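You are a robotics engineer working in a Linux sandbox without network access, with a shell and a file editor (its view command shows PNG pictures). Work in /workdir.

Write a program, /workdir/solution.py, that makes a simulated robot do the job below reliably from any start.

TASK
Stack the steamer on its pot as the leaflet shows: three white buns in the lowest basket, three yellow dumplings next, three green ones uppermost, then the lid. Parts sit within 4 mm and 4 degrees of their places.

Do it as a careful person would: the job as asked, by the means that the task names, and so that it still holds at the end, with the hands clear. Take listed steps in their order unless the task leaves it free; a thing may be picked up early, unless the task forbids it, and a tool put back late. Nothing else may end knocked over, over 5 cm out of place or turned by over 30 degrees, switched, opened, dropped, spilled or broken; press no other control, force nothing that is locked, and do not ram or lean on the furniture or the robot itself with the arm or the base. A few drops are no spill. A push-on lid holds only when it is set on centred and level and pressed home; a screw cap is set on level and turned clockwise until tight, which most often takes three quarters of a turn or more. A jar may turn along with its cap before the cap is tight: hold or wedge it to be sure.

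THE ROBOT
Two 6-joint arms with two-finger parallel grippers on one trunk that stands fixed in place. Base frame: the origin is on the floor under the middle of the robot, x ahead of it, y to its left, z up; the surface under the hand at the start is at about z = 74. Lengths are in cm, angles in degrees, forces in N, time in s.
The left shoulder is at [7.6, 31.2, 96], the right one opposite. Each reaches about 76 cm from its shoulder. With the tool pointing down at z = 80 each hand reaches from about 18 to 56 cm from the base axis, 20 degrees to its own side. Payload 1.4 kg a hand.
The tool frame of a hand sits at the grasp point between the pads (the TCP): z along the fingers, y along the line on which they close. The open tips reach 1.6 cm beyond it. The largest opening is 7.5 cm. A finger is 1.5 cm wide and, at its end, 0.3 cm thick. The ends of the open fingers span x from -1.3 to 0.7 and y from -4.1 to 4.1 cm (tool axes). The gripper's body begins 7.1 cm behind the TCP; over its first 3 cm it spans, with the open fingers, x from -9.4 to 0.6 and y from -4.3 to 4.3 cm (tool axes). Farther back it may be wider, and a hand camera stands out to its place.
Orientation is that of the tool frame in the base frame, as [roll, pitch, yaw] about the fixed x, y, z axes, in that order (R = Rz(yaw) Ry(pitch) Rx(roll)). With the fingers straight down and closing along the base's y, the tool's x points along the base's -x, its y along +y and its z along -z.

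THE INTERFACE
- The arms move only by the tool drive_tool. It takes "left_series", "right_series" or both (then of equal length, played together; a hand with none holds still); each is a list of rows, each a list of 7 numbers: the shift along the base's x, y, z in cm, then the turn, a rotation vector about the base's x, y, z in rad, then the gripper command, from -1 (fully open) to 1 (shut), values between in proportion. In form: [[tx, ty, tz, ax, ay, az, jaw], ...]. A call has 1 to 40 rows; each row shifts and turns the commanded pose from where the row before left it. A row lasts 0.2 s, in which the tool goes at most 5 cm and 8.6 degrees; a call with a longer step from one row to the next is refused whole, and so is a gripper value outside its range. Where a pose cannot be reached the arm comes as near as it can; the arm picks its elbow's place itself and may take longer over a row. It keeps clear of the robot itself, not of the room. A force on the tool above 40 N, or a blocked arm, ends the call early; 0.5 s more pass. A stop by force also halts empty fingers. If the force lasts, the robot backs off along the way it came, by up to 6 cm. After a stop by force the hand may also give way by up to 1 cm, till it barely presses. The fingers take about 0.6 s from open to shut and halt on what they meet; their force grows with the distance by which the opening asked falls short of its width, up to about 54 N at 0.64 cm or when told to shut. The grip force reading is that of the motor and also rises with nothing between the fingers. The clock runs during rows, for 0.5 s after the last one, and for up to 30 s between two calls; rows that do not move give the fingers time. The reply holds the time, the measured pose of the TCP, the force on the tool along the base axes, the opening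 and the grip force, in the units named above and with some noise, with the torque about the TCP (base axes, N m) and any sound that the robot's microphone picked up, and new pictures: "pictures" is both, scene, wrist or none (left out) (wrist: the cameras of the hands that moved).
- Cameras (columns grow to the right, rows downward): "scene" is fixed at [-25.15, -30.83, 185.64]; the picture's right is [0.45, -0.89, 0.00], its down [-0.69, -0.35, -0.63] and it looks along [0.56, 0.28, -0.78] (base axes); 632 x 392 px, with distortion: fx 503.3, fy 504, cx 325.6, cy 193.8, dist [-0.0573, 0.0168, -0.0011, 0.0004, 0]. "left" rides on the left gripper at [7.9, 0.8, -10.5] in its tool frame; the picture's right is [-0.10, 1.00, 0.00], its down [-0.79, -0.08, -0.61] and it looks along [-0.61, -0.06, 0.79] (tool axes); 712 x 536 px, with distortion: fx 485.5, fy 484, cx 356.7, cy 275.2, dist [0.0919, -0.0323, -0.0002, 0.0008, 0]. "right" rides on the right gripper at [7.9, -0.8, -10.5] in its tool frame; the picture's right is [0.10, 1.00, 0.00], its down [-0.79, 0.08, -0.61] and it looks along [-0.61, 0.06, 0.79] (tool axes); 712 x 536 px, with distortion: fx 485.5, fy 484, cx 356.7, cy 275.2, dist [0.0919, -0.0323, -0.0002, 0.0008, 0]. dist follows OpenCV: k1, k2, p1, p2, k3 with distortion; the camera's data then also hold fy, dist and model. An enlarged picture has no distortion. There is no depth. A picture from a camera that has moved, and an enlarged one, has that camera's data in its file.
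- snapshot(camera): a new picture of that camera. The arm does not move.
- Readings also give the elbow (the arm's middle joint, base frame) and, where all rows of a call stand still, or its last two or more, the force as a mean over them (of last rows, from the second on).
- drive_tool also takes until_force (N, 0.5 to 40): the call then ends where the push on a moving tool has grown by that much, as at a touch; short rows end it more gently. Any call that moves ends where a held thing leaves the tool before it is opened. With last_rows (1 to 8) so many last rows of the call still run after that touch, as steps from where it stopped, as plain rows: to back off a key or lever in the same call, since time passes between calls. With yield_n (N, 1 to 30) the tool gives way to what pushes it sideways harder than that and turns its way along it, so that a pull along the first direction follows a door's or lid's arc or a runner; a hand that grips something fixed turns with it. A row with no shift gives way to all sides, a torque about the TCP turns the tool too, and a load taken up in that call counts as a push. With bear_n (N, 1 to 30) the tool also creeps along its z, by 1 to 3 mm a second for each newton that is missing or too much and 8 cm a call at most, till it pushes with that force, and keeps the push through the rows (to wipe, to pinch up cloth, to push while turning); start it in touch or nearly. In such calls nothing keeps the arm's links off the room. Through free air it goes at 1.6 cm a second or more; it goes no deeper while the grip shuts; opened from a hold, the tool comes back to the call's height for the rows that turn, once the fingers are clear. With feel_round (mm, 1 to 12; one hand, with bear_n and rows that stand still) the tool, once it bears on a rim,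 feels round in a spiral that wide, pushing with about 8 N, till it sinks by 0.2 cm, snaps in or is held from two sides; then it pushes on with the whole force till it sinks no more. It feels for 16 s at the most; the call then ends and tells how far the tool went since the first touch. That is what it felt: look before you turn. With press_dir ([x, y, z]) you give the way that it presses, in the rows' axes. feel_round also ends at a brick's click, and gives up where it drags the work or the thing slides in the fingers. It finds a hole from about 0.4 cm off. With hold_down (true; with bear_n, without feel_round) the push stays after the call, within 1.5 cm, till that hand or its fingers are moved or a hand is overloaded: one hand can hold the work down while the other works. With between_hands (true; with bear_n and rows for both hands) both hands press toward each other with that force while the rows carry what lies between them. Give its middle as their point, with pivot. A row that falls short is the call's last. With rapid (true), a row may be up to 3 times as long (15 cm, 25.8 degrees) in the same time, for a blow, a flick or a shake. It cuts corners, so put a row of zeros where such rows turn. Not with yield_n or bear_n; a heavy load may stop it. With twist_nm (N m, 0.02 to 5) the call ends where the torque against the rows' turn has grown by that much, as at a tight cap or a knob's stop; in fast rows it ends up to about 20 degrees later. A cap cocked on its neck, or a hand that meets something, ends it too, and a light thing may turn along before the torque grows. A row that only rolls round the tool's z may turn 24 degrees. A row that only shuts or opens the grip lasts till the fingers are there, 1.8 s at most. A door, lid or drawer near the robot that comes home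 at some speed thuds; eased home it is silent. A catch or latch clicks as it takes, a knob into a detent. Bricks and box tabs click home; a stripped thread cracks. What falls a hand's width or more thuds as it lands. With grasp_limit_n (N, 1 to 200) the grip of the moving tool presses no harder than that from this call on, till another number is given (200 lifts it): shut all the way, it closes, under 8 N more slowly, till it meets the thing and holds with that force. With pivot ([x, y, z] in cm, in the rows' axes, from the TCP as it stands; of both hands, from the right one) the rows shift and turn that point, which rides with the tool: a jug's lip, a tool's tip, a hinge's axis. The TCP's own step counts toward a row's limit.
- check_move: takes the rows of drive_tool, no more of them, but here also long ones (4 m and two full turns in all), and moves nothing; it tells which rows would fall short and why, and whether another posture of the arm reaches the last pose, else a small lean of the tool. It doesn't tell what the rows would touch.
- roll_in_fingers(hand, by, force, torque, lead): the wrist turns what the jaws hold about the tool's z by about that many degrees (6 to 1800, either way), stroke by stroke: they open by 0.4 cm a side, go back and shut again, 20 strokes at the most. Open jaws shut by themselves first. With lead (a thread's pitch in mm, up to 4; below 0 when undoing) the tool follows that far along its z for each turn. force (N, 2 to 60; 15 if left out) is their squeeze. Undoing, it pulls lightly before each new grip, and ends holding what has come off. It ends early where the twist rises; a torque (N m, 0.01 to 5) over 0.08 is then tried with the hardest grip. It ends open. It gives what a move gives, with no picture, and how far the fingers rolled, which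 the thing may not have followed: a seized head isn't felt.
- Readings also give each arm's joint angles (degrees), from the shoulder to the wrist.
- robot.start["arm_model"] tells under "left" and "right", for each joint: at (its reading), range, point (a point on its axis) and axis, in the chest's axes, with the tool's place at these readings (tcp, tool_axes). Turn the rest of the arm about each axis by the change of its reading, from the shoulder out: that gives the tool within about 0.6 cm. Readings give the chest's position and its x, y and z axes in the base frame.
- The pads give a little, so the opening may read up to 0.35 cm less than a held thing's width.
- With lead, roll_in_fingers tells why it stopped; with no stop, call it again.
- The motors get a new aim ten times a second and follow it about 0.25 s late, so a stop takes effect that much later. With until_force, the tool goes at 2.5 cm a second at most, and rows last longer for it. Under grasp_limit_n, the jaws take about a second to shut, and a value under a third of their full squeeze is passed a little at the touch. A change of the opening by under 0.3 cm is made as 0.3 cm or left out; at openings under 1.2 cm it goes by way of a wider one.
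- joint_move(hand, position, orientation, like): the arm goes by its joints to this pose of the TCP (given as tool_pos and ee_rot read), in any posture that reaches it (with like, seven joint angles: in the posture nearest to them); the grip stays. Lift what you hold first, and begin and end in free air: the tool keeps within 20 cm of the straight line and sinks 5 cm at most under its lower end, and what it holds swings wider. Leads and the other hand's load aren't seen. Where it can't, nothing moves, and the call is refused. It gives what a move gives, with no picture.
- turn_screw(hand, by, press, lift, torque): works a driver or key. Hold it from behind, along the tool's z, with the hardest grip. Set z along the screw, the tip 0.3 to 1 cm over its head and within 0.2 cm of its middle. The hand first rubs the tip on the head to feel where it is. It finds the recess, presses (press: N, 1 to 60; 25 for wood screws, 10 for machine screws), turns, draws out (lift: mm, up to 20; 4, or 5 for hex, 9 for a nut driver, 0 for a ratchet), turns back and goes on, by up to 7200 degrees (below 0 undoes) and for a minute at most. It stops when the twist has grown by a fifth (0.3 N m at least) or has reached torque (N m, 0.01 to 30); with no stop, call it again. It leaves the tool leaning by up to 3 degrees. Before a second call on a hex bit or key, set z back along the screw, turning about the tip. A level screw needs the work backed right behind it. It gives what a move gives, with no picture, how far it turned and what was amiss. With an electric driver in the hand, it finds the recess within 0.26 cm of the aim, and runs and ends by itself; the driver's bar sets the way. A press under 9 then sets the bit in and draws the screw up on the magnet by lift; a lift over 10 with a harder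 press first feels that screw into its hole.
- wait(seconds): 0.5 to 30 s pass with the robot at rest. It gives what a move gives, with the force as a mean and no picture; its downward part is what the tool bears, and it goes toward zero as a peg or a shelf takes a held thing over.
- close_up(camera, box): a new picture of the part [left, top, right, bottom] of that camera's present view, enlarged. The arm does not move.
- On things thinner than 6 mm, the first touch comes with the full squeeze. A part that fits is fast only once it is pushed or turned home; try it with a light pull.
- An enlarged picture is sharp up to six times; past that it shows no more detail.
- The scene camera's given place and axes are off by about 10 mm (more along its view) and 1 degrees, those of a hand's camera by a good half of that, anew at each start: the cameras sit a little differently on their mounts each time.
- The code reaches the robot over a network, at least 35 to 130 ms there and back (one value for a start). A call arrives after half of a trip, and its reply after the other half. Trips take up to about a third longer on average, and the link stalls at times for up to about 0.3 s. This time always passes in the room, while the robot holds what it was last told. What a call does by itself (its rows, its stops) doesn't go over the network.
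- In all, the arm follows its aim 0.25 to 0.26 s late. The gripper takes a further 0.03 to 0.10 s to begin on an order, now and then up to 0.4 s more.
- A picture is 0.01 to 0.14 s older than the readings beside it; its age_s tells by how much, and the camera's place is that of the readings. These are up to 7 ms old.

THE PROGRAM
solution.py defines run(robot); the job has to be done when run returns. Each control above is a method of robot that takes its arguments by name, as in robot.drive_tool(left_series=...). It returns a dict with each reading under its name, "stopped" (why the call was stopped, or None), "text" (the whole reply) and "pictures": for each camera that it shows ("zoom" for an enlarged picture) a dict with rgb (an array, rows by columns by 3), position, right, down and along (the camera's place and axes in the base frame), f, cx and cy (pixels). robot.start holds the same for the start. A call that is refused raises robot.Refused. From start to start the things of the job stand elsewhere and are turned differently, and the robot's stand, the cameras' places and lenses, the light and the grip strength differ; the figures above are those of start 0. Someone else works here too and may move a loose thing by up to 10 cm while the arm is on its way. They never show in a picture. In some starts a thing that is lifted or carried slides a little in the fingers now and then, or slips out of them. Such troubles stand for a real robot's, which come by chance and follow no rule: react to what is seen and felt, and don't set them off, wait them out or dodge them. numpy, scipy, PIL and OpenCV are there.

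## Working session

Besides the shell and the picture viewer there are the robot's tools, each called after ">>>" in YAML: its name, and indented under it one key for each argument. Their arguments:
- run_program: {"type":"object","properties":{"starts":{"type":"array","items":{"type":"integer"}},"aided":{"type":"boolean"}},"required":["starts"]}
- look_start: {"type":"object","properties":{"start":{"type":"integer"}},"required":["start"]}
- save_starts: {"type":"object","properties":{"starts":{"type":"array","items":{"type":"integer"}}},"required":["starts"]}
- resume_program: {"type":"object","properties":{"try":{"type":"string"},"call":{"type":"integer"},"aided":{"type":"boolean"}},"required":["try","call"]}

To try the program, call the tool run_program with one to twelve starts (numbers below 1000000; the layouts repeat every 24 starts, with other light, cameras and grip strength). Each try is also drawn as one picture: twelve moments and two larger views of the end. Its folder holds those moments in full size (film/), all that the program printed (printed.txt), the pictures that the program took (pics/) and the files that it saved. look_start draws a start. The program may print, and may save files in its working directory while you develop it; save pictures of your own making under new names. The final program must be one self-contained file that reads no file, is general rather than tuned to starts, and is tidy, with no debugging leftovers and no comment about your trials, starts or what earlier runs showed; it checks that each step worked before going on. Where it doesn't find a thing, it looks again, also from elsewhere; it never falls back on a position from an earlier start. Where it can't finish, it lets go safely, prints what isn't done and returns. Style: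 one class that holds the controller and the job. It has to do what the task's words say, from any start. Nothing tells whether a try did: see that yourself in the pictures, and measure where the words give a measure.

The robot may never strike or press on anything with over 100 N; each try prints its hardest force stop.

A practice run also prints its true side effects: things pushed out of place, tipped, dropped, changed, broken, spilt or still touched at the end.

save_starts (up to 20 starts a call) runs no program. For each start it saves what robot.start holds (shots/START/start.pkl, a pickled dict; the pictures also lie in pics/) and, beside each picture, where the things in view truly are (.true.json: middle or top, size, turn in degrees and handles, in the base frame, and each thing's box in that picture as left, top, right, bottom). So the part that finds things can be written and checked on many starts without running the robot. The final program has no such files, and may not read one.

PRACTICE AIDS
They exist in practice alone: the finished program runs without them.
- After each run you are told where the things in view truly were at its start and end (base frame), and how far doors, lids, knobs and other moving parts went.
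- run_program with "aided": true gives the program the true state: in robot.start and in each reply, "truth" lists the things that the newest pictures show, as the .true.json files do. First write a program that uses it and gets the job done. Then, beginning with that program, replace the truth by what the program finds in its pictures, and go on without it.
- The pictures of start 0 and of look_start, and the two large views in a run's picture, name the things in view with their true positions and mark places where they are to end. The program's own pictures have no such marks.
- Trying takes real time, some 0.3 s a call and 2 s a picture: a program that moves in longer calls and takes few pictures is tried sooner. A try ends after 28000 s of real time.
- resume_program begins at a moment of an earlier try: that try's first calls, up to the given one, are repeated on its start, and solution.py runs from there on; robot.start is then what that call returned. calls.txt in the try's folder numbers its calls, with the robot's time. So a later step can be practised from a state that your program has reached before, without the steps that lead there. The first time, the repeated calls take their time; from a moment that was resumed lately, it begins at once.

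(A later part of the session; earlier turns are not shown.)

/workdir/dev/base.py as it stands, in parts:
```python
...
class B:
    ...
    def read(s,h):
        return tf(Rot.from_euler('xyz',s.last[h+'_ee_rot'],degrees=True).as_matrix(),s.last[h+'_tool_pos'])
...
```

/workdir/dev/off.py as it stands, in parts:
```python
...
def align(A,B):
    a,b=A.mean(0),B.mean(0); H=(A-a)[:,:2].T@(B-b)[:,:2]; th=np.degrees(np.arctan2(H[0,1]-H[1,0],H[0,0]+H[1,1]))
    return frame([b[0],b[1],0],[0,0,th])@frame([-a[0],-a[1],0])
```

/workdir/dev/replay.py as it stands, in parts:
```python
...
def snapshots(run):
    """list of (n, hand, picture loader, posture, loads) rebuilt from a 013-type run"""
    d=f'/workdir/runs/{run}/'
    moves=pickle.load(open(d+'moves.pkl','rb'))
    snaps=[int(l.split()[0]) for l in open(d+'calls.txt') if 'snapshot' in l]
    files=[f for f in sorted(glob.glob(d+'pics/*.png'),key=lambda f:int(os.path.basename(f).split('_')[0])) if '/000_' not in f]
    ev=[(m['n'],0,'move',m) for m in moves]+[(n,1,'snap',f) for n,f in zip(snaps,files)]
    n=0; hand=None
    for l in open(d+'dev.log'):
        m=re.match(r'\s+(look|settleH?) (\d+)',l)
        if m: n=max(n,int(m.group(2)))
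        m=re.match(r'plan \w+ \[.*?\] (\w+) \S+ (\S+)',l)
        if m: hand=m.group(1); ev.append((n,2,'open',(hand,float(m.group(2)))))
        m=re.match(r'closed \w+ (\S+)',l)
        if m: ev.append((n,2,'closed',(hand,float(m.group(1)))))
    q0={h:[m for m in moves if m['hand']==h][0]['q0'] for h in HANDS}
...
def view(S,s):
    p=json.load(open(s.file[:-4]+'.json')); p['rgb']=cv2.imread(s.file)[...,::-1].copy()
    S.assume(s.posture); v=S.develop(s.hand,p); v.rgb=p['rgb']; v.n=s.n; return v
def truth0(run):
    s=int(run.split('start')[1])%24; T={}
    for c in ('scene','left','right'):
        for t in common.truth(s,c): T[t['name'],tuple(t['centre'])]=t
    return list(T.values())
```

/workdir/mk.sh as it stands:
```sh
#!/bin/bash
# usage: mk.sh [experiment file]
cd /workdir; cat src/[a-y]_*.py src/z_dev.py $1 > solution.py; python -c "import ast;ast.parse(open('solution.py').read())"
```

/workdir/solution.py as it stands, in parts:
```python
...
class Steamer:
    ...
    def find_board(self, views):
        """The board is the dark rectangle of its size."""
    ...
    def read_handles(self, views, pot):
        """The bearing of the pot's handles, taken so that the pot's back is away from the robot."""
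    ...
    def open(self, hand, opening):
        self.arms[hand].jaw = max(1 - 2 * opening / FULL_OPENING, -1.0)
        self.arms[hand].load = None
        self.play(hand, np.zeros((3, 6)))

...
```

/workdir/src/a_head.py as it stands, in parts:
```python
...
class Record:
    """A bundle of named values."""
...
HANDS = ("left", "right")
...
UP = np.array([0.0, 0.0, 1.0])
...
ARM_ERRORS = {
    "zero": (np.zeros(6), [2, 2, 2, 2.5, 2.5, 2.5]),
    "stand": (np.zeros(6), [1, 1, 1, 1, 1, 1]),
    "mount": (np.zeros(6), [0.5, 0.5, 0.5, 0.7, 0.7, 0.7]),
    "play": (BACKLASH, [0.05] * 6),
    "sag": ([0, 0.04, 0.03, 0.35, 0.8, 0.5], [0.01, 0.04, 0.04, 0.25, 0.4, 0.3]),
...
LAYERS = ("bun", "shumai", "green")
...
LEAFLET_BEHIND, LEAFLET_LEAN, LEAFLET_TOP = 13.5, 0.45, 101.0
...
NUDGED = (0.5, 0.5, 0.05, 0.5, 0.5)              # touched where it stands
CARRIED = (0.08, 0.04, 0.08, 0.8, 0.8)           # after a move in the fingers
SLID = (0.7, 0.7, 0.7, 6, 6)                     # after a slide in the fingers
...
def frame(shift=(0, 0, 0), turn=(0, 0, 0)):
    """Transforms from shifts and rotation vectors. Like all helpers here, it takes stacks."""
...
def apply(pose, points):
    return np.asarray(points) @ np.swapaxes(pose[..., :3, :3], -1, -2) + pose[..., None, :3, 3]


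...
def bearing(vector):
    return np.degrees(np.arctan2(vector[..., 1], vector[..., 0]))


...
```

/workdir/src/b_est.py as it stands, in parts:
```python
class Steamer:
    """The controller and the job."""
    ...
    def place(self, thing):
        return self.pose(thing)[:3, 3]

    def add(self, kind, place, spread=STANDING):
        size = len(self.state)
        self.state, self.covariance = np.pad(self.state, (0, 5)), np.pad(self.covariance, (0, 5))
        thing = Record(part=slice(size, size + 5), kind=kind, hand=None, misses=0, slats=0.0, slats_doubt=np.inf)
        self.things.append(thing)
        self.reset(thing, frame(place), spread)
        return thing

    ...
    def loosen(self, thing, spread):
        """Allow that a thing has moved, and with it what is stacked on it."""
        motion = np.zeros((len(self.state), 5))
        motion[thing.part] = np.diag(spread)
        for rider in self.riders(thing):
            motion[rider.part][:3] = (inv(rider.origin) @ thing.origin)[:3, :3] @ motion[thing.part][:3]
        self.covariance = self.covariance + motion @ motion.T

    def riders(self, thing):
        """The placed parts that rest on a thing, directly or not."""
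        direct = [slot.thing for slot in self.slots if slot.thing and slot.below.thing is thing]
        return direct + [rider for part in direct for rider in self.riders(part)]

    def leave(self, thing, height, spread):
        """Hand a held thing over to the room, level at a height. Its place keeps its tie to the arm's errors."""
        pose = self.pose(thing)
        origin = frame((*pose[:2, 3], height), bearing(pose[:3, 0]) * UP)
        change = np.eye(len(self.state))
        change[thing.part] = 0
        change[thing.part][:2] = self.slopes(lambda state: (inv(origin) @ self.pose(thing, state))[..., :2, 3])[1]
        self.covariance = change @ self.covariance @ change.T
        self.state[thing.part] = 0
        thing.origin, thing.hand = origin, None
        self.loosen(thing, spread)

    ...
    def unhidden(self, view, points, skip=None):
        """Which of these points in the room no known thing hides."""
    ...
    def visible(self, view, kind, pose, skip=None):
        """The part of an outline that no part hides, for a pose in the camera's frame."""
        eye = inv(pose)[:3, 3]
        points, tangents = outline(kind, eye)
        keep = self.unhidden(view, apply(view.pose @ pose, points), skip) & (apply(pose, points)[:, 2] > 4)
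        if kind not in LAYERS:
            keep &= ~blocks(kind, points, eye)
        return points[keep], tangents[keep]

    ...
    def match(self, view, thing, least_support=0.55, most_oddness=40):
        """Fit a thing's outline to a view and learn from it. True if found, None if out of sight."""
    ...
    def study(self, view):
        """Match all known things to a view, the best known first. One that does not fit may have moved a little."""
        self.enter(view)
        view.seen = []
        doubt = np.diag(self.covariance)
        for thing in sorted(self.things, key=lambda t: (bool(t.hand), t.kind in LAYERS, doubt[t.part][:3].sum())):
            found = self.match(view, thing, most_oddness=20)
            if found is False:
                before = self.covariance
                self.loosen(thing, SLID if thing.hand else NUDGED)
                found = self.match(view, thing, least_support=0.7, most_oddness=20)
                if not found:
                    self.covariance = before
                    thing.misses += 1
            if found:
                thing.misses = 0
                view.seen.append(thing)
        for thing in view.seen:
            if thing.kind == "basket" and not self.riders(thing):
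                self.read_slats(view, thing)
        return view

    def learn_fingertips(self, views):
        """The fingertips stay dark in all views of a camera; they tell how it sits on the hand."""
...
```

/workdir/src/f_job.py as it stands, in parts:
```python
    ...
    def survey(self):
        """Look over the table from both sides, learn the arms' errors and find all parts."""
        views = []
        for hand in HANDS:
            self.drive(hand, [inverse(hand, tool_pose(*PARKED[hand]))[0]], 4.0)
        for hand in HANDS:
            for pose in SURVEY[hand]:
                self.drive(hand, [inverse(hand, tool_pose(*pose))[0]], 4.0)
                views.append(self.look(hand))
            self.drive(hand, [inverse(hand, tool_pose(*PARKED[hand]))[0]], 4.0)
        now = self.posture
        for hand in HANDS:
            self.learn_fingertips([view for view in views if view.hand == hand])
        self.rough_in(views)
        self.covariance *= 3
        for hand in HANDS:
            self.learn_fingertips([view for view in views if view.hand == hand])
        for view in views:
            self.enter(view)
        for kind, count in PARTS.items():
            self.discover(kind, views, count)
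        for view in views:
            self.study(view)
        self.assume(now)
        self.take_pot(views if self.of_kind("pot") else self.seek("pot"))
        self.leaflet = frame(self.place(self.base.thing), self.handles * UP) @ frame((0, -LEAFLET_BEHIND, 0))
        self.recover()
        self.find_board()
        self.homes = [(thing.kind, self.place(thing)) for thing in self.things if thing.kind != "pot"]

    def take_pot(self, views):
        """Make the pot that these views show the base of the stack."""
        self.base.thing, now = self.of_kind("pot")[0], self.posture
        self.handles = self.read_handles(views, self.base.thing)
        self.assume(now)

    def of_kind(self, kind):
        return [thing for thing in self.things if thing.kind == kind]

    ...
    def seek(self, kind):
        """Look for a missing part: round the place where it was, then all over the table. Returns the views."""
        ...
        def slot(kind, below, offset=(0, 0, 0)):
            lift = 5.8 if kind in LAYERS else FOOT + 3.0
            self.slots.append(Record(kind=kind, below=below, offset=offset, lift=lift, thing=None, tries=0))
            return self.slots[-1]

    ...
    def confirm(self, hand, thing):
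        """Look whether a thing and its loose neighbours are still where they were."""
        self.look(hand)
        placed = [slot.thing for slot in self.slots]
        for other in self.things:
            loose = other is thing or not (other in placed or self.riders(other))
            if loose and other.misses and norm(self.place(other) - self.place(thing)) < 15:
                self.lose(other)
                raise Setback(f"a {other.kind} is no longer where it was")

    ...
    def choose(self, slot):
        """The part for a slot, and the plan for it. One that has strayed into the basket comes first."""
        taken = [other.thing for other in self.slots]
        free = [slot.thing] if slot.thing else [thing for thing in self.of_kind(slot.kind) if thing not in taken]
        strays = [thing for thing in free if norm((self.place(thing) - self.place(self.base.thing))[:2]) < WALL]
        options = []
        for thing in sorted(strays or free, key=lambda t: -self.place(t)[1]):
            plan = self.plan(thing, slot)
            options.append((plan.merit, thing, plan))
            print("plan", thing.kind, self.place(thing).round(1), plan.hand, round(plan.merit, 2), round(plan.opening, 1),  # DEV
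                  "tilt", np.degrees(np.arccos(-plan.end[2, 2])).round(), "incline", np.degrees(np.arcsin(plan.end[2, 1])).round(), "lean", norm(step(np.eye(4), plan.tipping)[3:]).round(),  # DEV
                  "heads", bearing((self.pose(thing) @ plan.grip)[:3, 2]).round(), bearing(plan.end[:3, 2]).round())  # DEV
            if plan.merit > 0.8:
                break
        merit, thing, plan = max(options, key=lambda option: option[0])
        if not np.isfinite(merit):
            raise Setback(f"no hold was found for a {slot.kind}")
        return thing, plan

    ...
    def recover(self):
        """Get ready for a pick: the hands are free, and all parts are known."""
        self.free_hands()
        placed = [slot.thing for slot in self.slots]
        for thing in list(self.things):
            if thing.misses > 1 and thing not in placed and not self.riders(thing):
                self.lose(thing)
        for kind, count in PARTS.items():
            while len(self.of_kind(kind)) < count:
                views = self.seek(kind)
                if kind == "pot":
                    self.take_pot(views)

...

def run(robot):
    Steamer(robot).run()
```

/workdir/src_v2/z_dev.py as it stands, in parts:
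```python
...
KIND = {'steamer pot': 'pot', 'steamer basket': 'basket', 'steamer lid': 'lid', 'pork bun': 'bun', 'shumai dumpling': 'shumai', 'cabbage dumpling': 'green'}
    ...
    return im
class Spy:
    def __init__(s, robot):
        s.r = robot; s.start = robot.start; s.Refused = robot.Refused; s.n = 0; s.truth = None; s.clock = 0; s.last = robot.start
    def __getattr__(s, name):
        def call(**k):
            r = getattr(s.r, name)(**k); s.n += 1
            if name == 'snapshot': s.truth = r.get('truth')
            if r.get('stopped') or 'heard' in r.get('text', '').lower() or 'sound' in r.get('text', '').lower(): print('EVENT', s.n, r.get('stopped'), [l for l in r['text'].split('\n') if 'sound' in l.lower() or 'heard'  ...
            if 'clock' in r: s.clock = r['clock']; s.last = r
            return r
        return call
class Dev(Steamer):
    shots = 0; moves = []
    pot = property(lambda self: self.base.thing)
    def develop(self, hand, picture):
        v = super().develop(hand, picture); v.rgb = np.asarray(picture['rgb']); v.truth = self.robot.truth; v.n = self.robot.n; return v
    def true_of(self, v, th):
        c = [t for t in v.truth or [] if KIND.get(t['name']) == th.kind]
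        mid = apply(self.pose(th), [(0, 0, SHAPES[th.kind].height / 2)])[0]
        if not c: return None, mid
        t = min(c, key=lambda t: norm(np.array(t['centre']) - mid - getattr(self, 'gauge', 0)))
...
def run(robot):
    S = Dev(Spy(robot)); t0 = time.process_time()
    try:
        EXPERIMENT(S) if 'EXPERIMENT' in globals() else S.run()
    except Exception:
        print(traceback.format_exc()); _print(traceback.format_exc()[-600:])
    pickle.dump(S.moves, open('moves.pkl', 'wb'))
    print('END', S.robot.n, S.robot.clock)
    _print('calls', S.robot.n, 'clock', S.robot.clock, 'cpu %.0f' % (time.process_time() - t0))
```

```bash
cd /workdir; python - <<'E'
def sub(f,a,b):
    s=open(f'src/{f}').read(); assert s.count(a)==1,(f,a,s.count(a))
    open(f'src/{f}','w').write(s.replace(a,b))
sub('b_est.py','''        for thing in sorted(self.things, key=lambda t: (bool(t.hand), t.kind in LAYERS, doubt[t.part][:3].sum())):
            found = self.match(view, thing, most_oddness=20)
            if found is False:
                before = self.covariance
                self.loosen(thing, SLID if thing.hand else NUDGED)
''','''        for thing in sorted(self.uncovered(), key=lambda t: (bool(t.hand), t.kind in LAYERS, doubt[t.part][:3].sum())):
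            found = self.match(view, thing, most_oddness=20)
            if found is False:
                before = self.covariance
                self.loosen(thing, SLID if thing.hand else SHIFTED if self.is_placed(thing) else NUDGED)
                if not view.seen:
                    wobble = self.arms[view.hand].errors["wobble"]
                    self.covariance[wobble, wobble] += np.diag(ARM_ERRORS["wobble"][1]) ** 2 * 9
''')
sub('b_est.py','''    def leave(self''','''    def is_placed(self, thing):
        return any(slot.thing is thing for slot in self.slots)

    def uncovered(self):
        """All things but those under a placed basket or lid."""
        covered = [slot.below for slot in self.slots if slot.thing and slot.kind not in LAYERS]
        covered += [slot for slot in self.slots if slot.kind in LAYERS and slot.below in covered]
        return [thing for thing in self.things if thing not in [slot.thing for slot in covered]]

    def leave(self''')
sub('b_est.py','''        keep = self.unhidden(view, apply(view.pose @ pose, points), skip) & (apply(pose, points)[:, 2] > 4)
''','''        nearest = 4 if skip and skip.hand else 9
        keep = self.unhidden(view, apply(view.pose @ pose, points), skip) & (apply(pose, points)[:, 2] > nearest)
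''')
sub('a_head.py','''CARRIED =''','''SHIFTED = (0.25, 0.25, 0.05, 0.5, 0.5)           # touched in the stack
CARRIED =''')
s=open('src/f_job.py').read()
s=s.replace('''        now = self.posture
        for hand in HANDS:
            self.learn_fingertips([view for view in views if view.hand == hand])
        self.rough_in''','''        self.take_stock(views)
        self.take_pot(views if self.of_kind("pot") else self.seek("pot"))
        self.recover()
        self.find_board()
        self.homes = [(thing.kind, self.place(thing)) for thing in self.things if thing.kind != "pot"]

    def take_stock(self, views):
        now = self.posture
        for hand in HANDS:
            self.learn_fingertips([view for view in views if view.hand == hand])
        self.rough_in''')
i=s.index('        self.take_pot(views if', s.index('def take_stock')); j=s.index('\n    def take_pot')
s=s[:i]+s[j:]
s=s.replace('''        self.handles = self.read_handles(views, self.base.thing)
''','''        self.handles = self.read_handles(views, self.base.thing)
        self.leaflet = frame(self.place(self.base.thing), self.handles * UP) @ frame((0, -LEAFLET_BEHIND, 0))
''')
s=s.replace('''        placed = [slot.thing for slot in self.slots]
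        for other in self.things:
            loose = other is thing or not (other in placed or self.riders(other))''','''        for other in self.things:
            loose = other is thing or not (self.is_placed(other) or self.riders(other))''')
s=s.replace('''        placed = [slot.thing for slot in self.slots]
        for thing in list(self.things):
            if thing.misses > 1 and thing not in placed and''','''        for thing in list(self.things):
            if thing.misses > 1 and not self.is_placed(thing) and''')
s=s.replace('''        taken = [other.thing for other in self.slots]
        free = [slot.thing] if slot.thing else [thing for thing in self.of_kind(slot.kind) if thing not in taken]''','''        free = [slot.thing] if slot.thing else [t for t in self.of_kind(slot.kind) if not self.is_placed(t)]''')
open('src/f_job.py','w').write(s)

s=open('src/z_dev.py').read()
s=s.replace("            if name == 'snapshot': s.truth = r.get('truth')\n","""            if name == 'snapshot': s.truth = r.get('truth')
            if r.get('truth'): EV.append(('truth', s.n, name, [(KIND.get(t['name'], t['name']), *t['centre'], t.get('yaw', 0), t.get('tilt', 0)) for t in r['truth']]))
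            if 'left_grip_force' in r: EV.append(('feel', s.n, r['clock'], {h: (r[h + '_gripper_width'], r[h + '_grip_force'], *r[h + '_wrist_force']) for h in HANDS}))
""")
s=s.replace("class Spy:","""EV = []
def pack(S, x):
    if isinstance(x, list): return [pack(S, y) for y in x]
    if isinstance(x, dict): return {k: pack(S, y) for k, y in x.items()}
    if isinstance(x, Record):
        if hasattr(x, 'soft'): return ('view', x.n)
        if hasattr(x, 'part'): return ('thing', x.id)
        if hasattr(x, 'below'): return ('slot', [i for i, o in enumerate(S.slots) if o is x][0])
        return ('record', dict(x.__dict__))
    return x
def op(name):
    def method(self, *a):
        self.depth += 1; packed = [pack(self, x) for x in a] if self.depth == 1 else None
        try: return getattr(Show, name)(self, *a)
        finally:
            self.depth -= 1
            if not self.depth: EV.append(('op', self.robot.n, name, packed, None if name == 'assume' else {t.id: (t.kind, self.place(t), t.hand) for t in self.things}))
    return method
class Spy:""")
s=s.replace("class Dev(Steamer):\n    shots = 0; moves = []","class Show(Steamer):\n    shots = 0; moves = []; depth = 0; ids = 0\n    def add(self, *a):\n        t = super().add(*a); self.ids += 1; t.id = self.ids; return t")
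s=s.replace("v.n = self.robot.n; return v","v.n = self.robot.n\n        EV.append(('view', v.n, hand, {k: x for k, x in picture.items() if k != 'rgb'})); return v")
s=s.replace("def run(robot):\n    S = Dev","""class Dev(Show):
    def is_right(self, slot):
        return super().is_right(slot) or NO_MENDING
NO_MENDING = True
for name in ('assume', 'study', 'take_stock', 'take_pot', 'find_board', 'discover', 'take_up', 'hand_over', 'loosen', 'lose'): setattr(Dev, name, op(name))
def run(robot):
    S = Dev""")
s=s.replace("    pickle.dump(S.moves, open('moves.pkl', 'wb'))","""    pickle.dump(S.moves, open('moves.pkl', 'wb'))
    start = {k: x for k, x in robot.start.items() if k != 'pictures'}; start['pictures'] = {c: {k: x for k, x in p.items() if k != 'rgb'} for c, p in robot.start['pictures'].items()}
    pickle.dump((start, EV), open('events.pkl', 'wb'))""")
s=s.replace("self.take_pot","self.take_pot")
open('src/z_dev.py','w').write(s)
E
./mk.sh; sed -n 1,45p src/f_job.py; python -m pyflakes solution.py 2>/dev/null | head
```

```text
    # ------------------------------------------------------------ surveying
    def survey(self):
        """Look over the table from both sides, learn the arms' errors and find all parts."""
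        views = []
        for hand in HANDS:
            self.drive(hand, [inverse(hand, tool_pose(*PARKED[hand]))[0]], 4.0)
        for hand in HANDS:
            for pose in SURVEY[hand]:
                self.drive(hand, [inverse(hand, tool_pose(*pose))[0]], 4.0)
                views.append(self.look(hand))
            self.drive(hand, [inverse(hand, tool_pose(*PARKED[hand]))[0]], 4.0)
        self.take_stock(views)
        self.take_pot(views if self.of_kind("pot") else self.seek("pot"))
        self.recover()
        self.find_board()
        self.homes = [(thing.kind, self.place(thing)) for thing in self.things if thing.kind != "pot"]

    def take_stock(self, views):
        now = self.posture
        for hand in HANDS:
            self.learn_fingertips([view for view in views if view.hand == hand])
        self.rough_in(views)
        self.covariance *= 3
        for hand in HANDS:
            self.learn_fingertips([view for view in views if view.hand == hand])
        for view in views:
            self.enter(view)
        for kind, count in PARTS.items():
            self.discover(kind, views, count)
        for view in views:
            self.study(view)
        self.assume(now)

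    def take_pot(self, views):
        """Make the pot that these views show the base of the stack."""
        self.base.thing, now = self.of_kind("pot")[0], self.posture
        self.handles = self.read_handles(views, self.base.thing)
        self.leaflet = frame(self.place(self.base.thing), self.handles * UP) @ frame((0, -LEAFLET_BEHIND, 0))
        self.assume(now)

    def of_kind(self, kind):
        return [thing for thing in self.things if thing.kind == kind]

    def lose(self, thing):
        """Strike off a thing that is not where it was thought to be."""
```

```bash
cd /workdir/dev; cat > t15.py <<'E'
exec(open('replay.py').read())
import builtins
for run in sys.argv[1:]:
    start,sn=snapshots(run); S=Steamer(Record(start=start))
    print=lambda *a,**k:None
    V=[S.study(view(S,s)) for s in sn[:12]]
    S.take_stock(V); S.take_pot(V); S.find_board(); print=builtins.print
    T=truth0(run); A=[];B=[]
    for th in S.things:
        c=[t for t in T if KIND.get(t['name'])==th.kind]
        if c:
            t=min(c,key=lambda t:norm(np.array(t['centre'][:2])-S.place(th)[:2]))
            if norm(np.array(t['centre'][:2])-S.place(th)[:2])<5: A.append(S.place(th)); B.append(t['centre'])
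    A,B=np.array(A),np.array(B); G=align(A,B); e=norm((apply(G,A)-B)[:,:2],axis=1)
    print(run,len(S.things),'handles %.1f'%(S.handles+bearing(G[:3,0])),'board',apply(G,S.board[None,:3,3])[0],bearing(S.board[:3,0]).round(1),'err',e.round(2))
E
(python t15.py 013_start0 013_start8 013_start2 013_start4 & python t15.py 013_start10 013_start1 013_start6 013_start7; wait)
```

```text
013_start10 11 handles 44.3 board [50.08 15.87 75.2 ] 43.2 err [0.34 0.08 0.04 0.1  0.09 0.13 0.16 0.24 0.1  0.16 0.12]
013_start0 13 handles 44.7 board [49.05 15.35 75.2 ] 42.4 err [0.13 0.27 0.24 0.14 0.05 0.24 0.07 0.17 0.3  0.16 0.12 0.12 0.26]
013_start8 14 handles 44.5 board [50.6  16.98 75.2 ] 40.2 err [0.29 0.41 0.14 0.58 0.28 0.14 0.09 0.54 0.09 0.74 0.46 0.19 0.3  0.67]
013_start2 11 handles 43.7 board [44.75 11.82 75.2 ] 44.2 err [0.05 0.05]
013_start4 11 handles 45.2 board [47.38 14.68 75.2 ] 47.7 err [1.89 1.2  1.8  5.99 1.2  1.61 1.38 1.68 1.48 6.1 ]Traceback (most recent call last):
  File "/workdir/dev/t15.py", line 7, in <module>
    S.take_stock(V); S.take_pot(V); S.find_board(); print=builtins.print
                     ~~~~~~~~~~^^^
  File "<string>", line 1371, in take_pot
IndexError: list index out of range
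```

```bash
cd /workdir; for s in 0 1 2 4 6 7 8 10; do echo == $s; head -22 runs/013_start$s/dev.log | grep "^discover" | awk '{printf "%s %s/%s/%s z%s; ", $2,$(NF-2),$(NF-1),$NF,$(NF-3)} END {print ""}'; done; ls runs/013_start4/pics | head -20; grep -n snapshot runs/013_start4/calls.txt | head -13 | tr '\n' ' '
```

```text
== 0
basket 0.84/7/0 z]; basket 0.84/7/0 z]; basket 0.75/3/0 z]; lid 0.76/3/0 z]; pot 0.81/10/0 z]; green 0.8/7/0 z75.2]; green 0.8/6/0 z]; green 0.77/4/0 z]; shumai 0.84/7/0 z]; shumai 0.83/5/0 z75.2]; shumai 0.82/6/0 z]; bun 0.86/7/0 z]; bun 0.85/6/0 z]; bun 0.84/7/0 z]; 
== 1
basket 0.85/7/0 z]; basket 0.83/7/0 z]; basket 0.78/3/0 z]; lid 0.75/3/0 z]; pot 0.8/10/0 z]; green 0.79/7/0 z]; green 0.77/6/0 z75.2]; green 0.75/7/0 z]; shumai 0.81/7/0 z75.2]; shumai 0.81/4/0 z75.2]; shumai 0.79/5/0 z75.2]; bun 0.82/7/0 z75.2]; bun 0.82/6/0 z]; bun 0.81/6/0 z75.2]; 
== 2
basket 0.82/7/0 z]; basket 0.8/8/0 z]; basket 0.72/3/0 z]; lid 0.74/3/0 z]; pot 0.81/9/0 z]; green 0.82/7/0 z]; green 0.8/6/0 z]; green 0.8/6/0 z]; shumai 0.85/7/0 z]; shumai 0.84/7/0 z]; shumai 0.82/5/0 z]; bun 0.87/6/0 z75.2]; bun 0.86/7/0 z75.2]; bun 0.84/6/0 z75.2]; 
== 4
basket 0.87/7/0 z]; basket 0.86/7/0 z]; basket 0.79/3/0 z]; lid 0.79/3/0 z]; pot 0.84/10/0 z]; green 0.84/7/0 z]; green 0.83/7/0 z]; green 0.8/6/0 z]; shumai 0.86/7/0 z75.2]; shumai 0.85/5/0 z]; shumai 0.85/5/0 z]; bun 0.87/7/0 z]; bun 0.87/6/0 z]; bun 0.85/7/0 z75.2]; 
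== 6
basket 0.8/8/0 z74.]; basket 0.79/7/0 z]; basket 0.71/3/0 z]; lid 0.68/2/0 z]; pot 0.77/10/0 z]; green 0.77/6/0 z]; green 0.76/6/0 z]; green 0.74/5/0 z]; shumai 0.82/7/0 z]; shumai 0.81/4/0 z]; shumai 0.8/7/0 z]; bun 0.82/6/0 z]; bun 0.77/5/0 z]; bun 0.76/6/1 z]; 
== 7
basket 0.86/9/0 z]; basket 0.83/4/0 z]; basket 0.82/7/0 z]; lid 0.76/3/0 z]; pot 0.81/10/0 z]; green 0.79/7/0 z]; green 0.79/7/0 z]; green 0.78/6/0 z]; shumai 0.84/8/0 z]; shumai 0.83/5/0 z]; shumai 0.82/6/0 z75.2]; bun 0.85/7/0 z75.2]; bun 0.84/7/0 z]; bun 0.82/6/0 z]; 
== 8
basket 0.86/9/0 z]; basket 0.83/7/0 z]; basket 0.78/3/0 z]; lid 0.73/3/0 z]; pot 0.78/10/0 z]; green 0.62/7/0 z]; green 0.61/7/0 z]; green 0.59/6/0 z]; shumai 0.77/6/0 z]; shumai 0.76/7/0 z]; shumai 0.74/4/0 z]; bun 0.78/7/0 z]; bun 0.76/6/0 z]; bun 0.76/6/0 z]; 
== 10
basket 0.86/7/0 z]; basket 0.83/7/0 z]; basket 0.77/3/0 z]; lid 0.7/2/0 z]; pot 0.79/10/0 z]; green 0.8/7/0 z75.2]; green 0.79/7/0 z75.2]; green 0.77/6/0 z]; shumai 0.83/9/0 z]; shumai 0.81/7/0 z75.2]; shumai 0.8/6/0 z]; bun 0.83/8/0 z]; bun 0.82/7/0 z]; bun 0.82/6/0 z]; 
000_left.json
000_left.png
000_right.json
000_right.png
000_scene.json
000_scene.png
006_left.json
006_left.png
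009_left.json
009_left.png
013_left.json
013_left.png
016_left.json
016_left.png
020_left.json
020_left.png
023_left.json
023_left.png
029_right.json
029_right.png
5:5 8.7 s snapshot 8:8 12.4 s snapshot 11:11 18.0 s snapshot 14:14 21.3 s snapshot 17:17 24.7 s snapshot 20:20 28.6 s snapshot 24:24 37.9 s snapshot 27:27 41.2 s snapshot 30:30 45.5 s snapshot 33:33 49.9 s snapshot 36:36 53.4 s snapshot 39:39 58.1 s snapshot 47:47 91.5 s snapshot 
```

```bash
cd /workdir/dev; sed -i 's/    n=0; hand=None/    n=40; hand=None/' replay.py; (python t15.py 013_start0 013_start8 013_start2 013_start4 & python t15.py 013_start10 013_start1 013_start6 013_start7; wait)
```

```text
013_start0 14 handles 44.9 board [49.09 15.48 75.2 ] 44.4 err [0.02 0.05 0.07 0.08 0.04 0.03 0.12 0.04 0.09 0.11 0.05 0.11 0.09 0.08]
013_start8 14 handles 44.9 board [50.63 17.14 75.2 ] 44.4 err [0.09 0.   0.06 0.04 0.01 0.03 0.1  0.06 0.05 0.08 0.07 0.15 0.09 0.05]
013_start2 14 handles 44.6 board [50.62 17.25 75.2 ] 43.8 err [0.11 0.04 0.09 0.05 0.03 0.16 0.11 0.04 0.1  0.14 0.08 0.07 0.04 0.03]
013_start4 14 handles 44.8 board [48.54 15.99 75.2 ] 46.4 err [0.04 0.07 0.11 0.08 0.02 0.08 0.17 0.09 0.08 0.08 0.11 0.12 0.08 0.02]
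013_start10 14 handles 44.7 board [50.07 15.9  75.2 ] 44.4 err [0.05 0.03 0.06 0.08 0.03 0.05 0.1  0.03 0.01 0.08 0.11 0.03 0.11 0.01]
013_start1 14 handles 44.6 board [50.16 17.48 75.2 ] 41.8 err [0.05 0.03 0.07 0.09 0.01 0.06 0.09 0.09 0.09 0.11 0.01 0.07 0.06 0.08]
013_start6 14 handles 44.8 board [50.62 18.48 75.2 ] 46.3 err [0.05 0.04 0.04 0.   0.01 0.06 0.02 0.1  0.09 0.08 0.04 0.05 0.1  0.07]
013_start7 14 handles 44.8 board [51.02 16.21 75.2 ] 46.0 err [0.03 0.07 0.09 0.08 0.01 0.07 0.12 0.03 0.06 0.07 0.04 0.02 0.01 0.07]
```

```bash
cd /workdir; ./mk.sh; rm -rf src_v3; cp -r src src_v3
```

```text
(no output)
```

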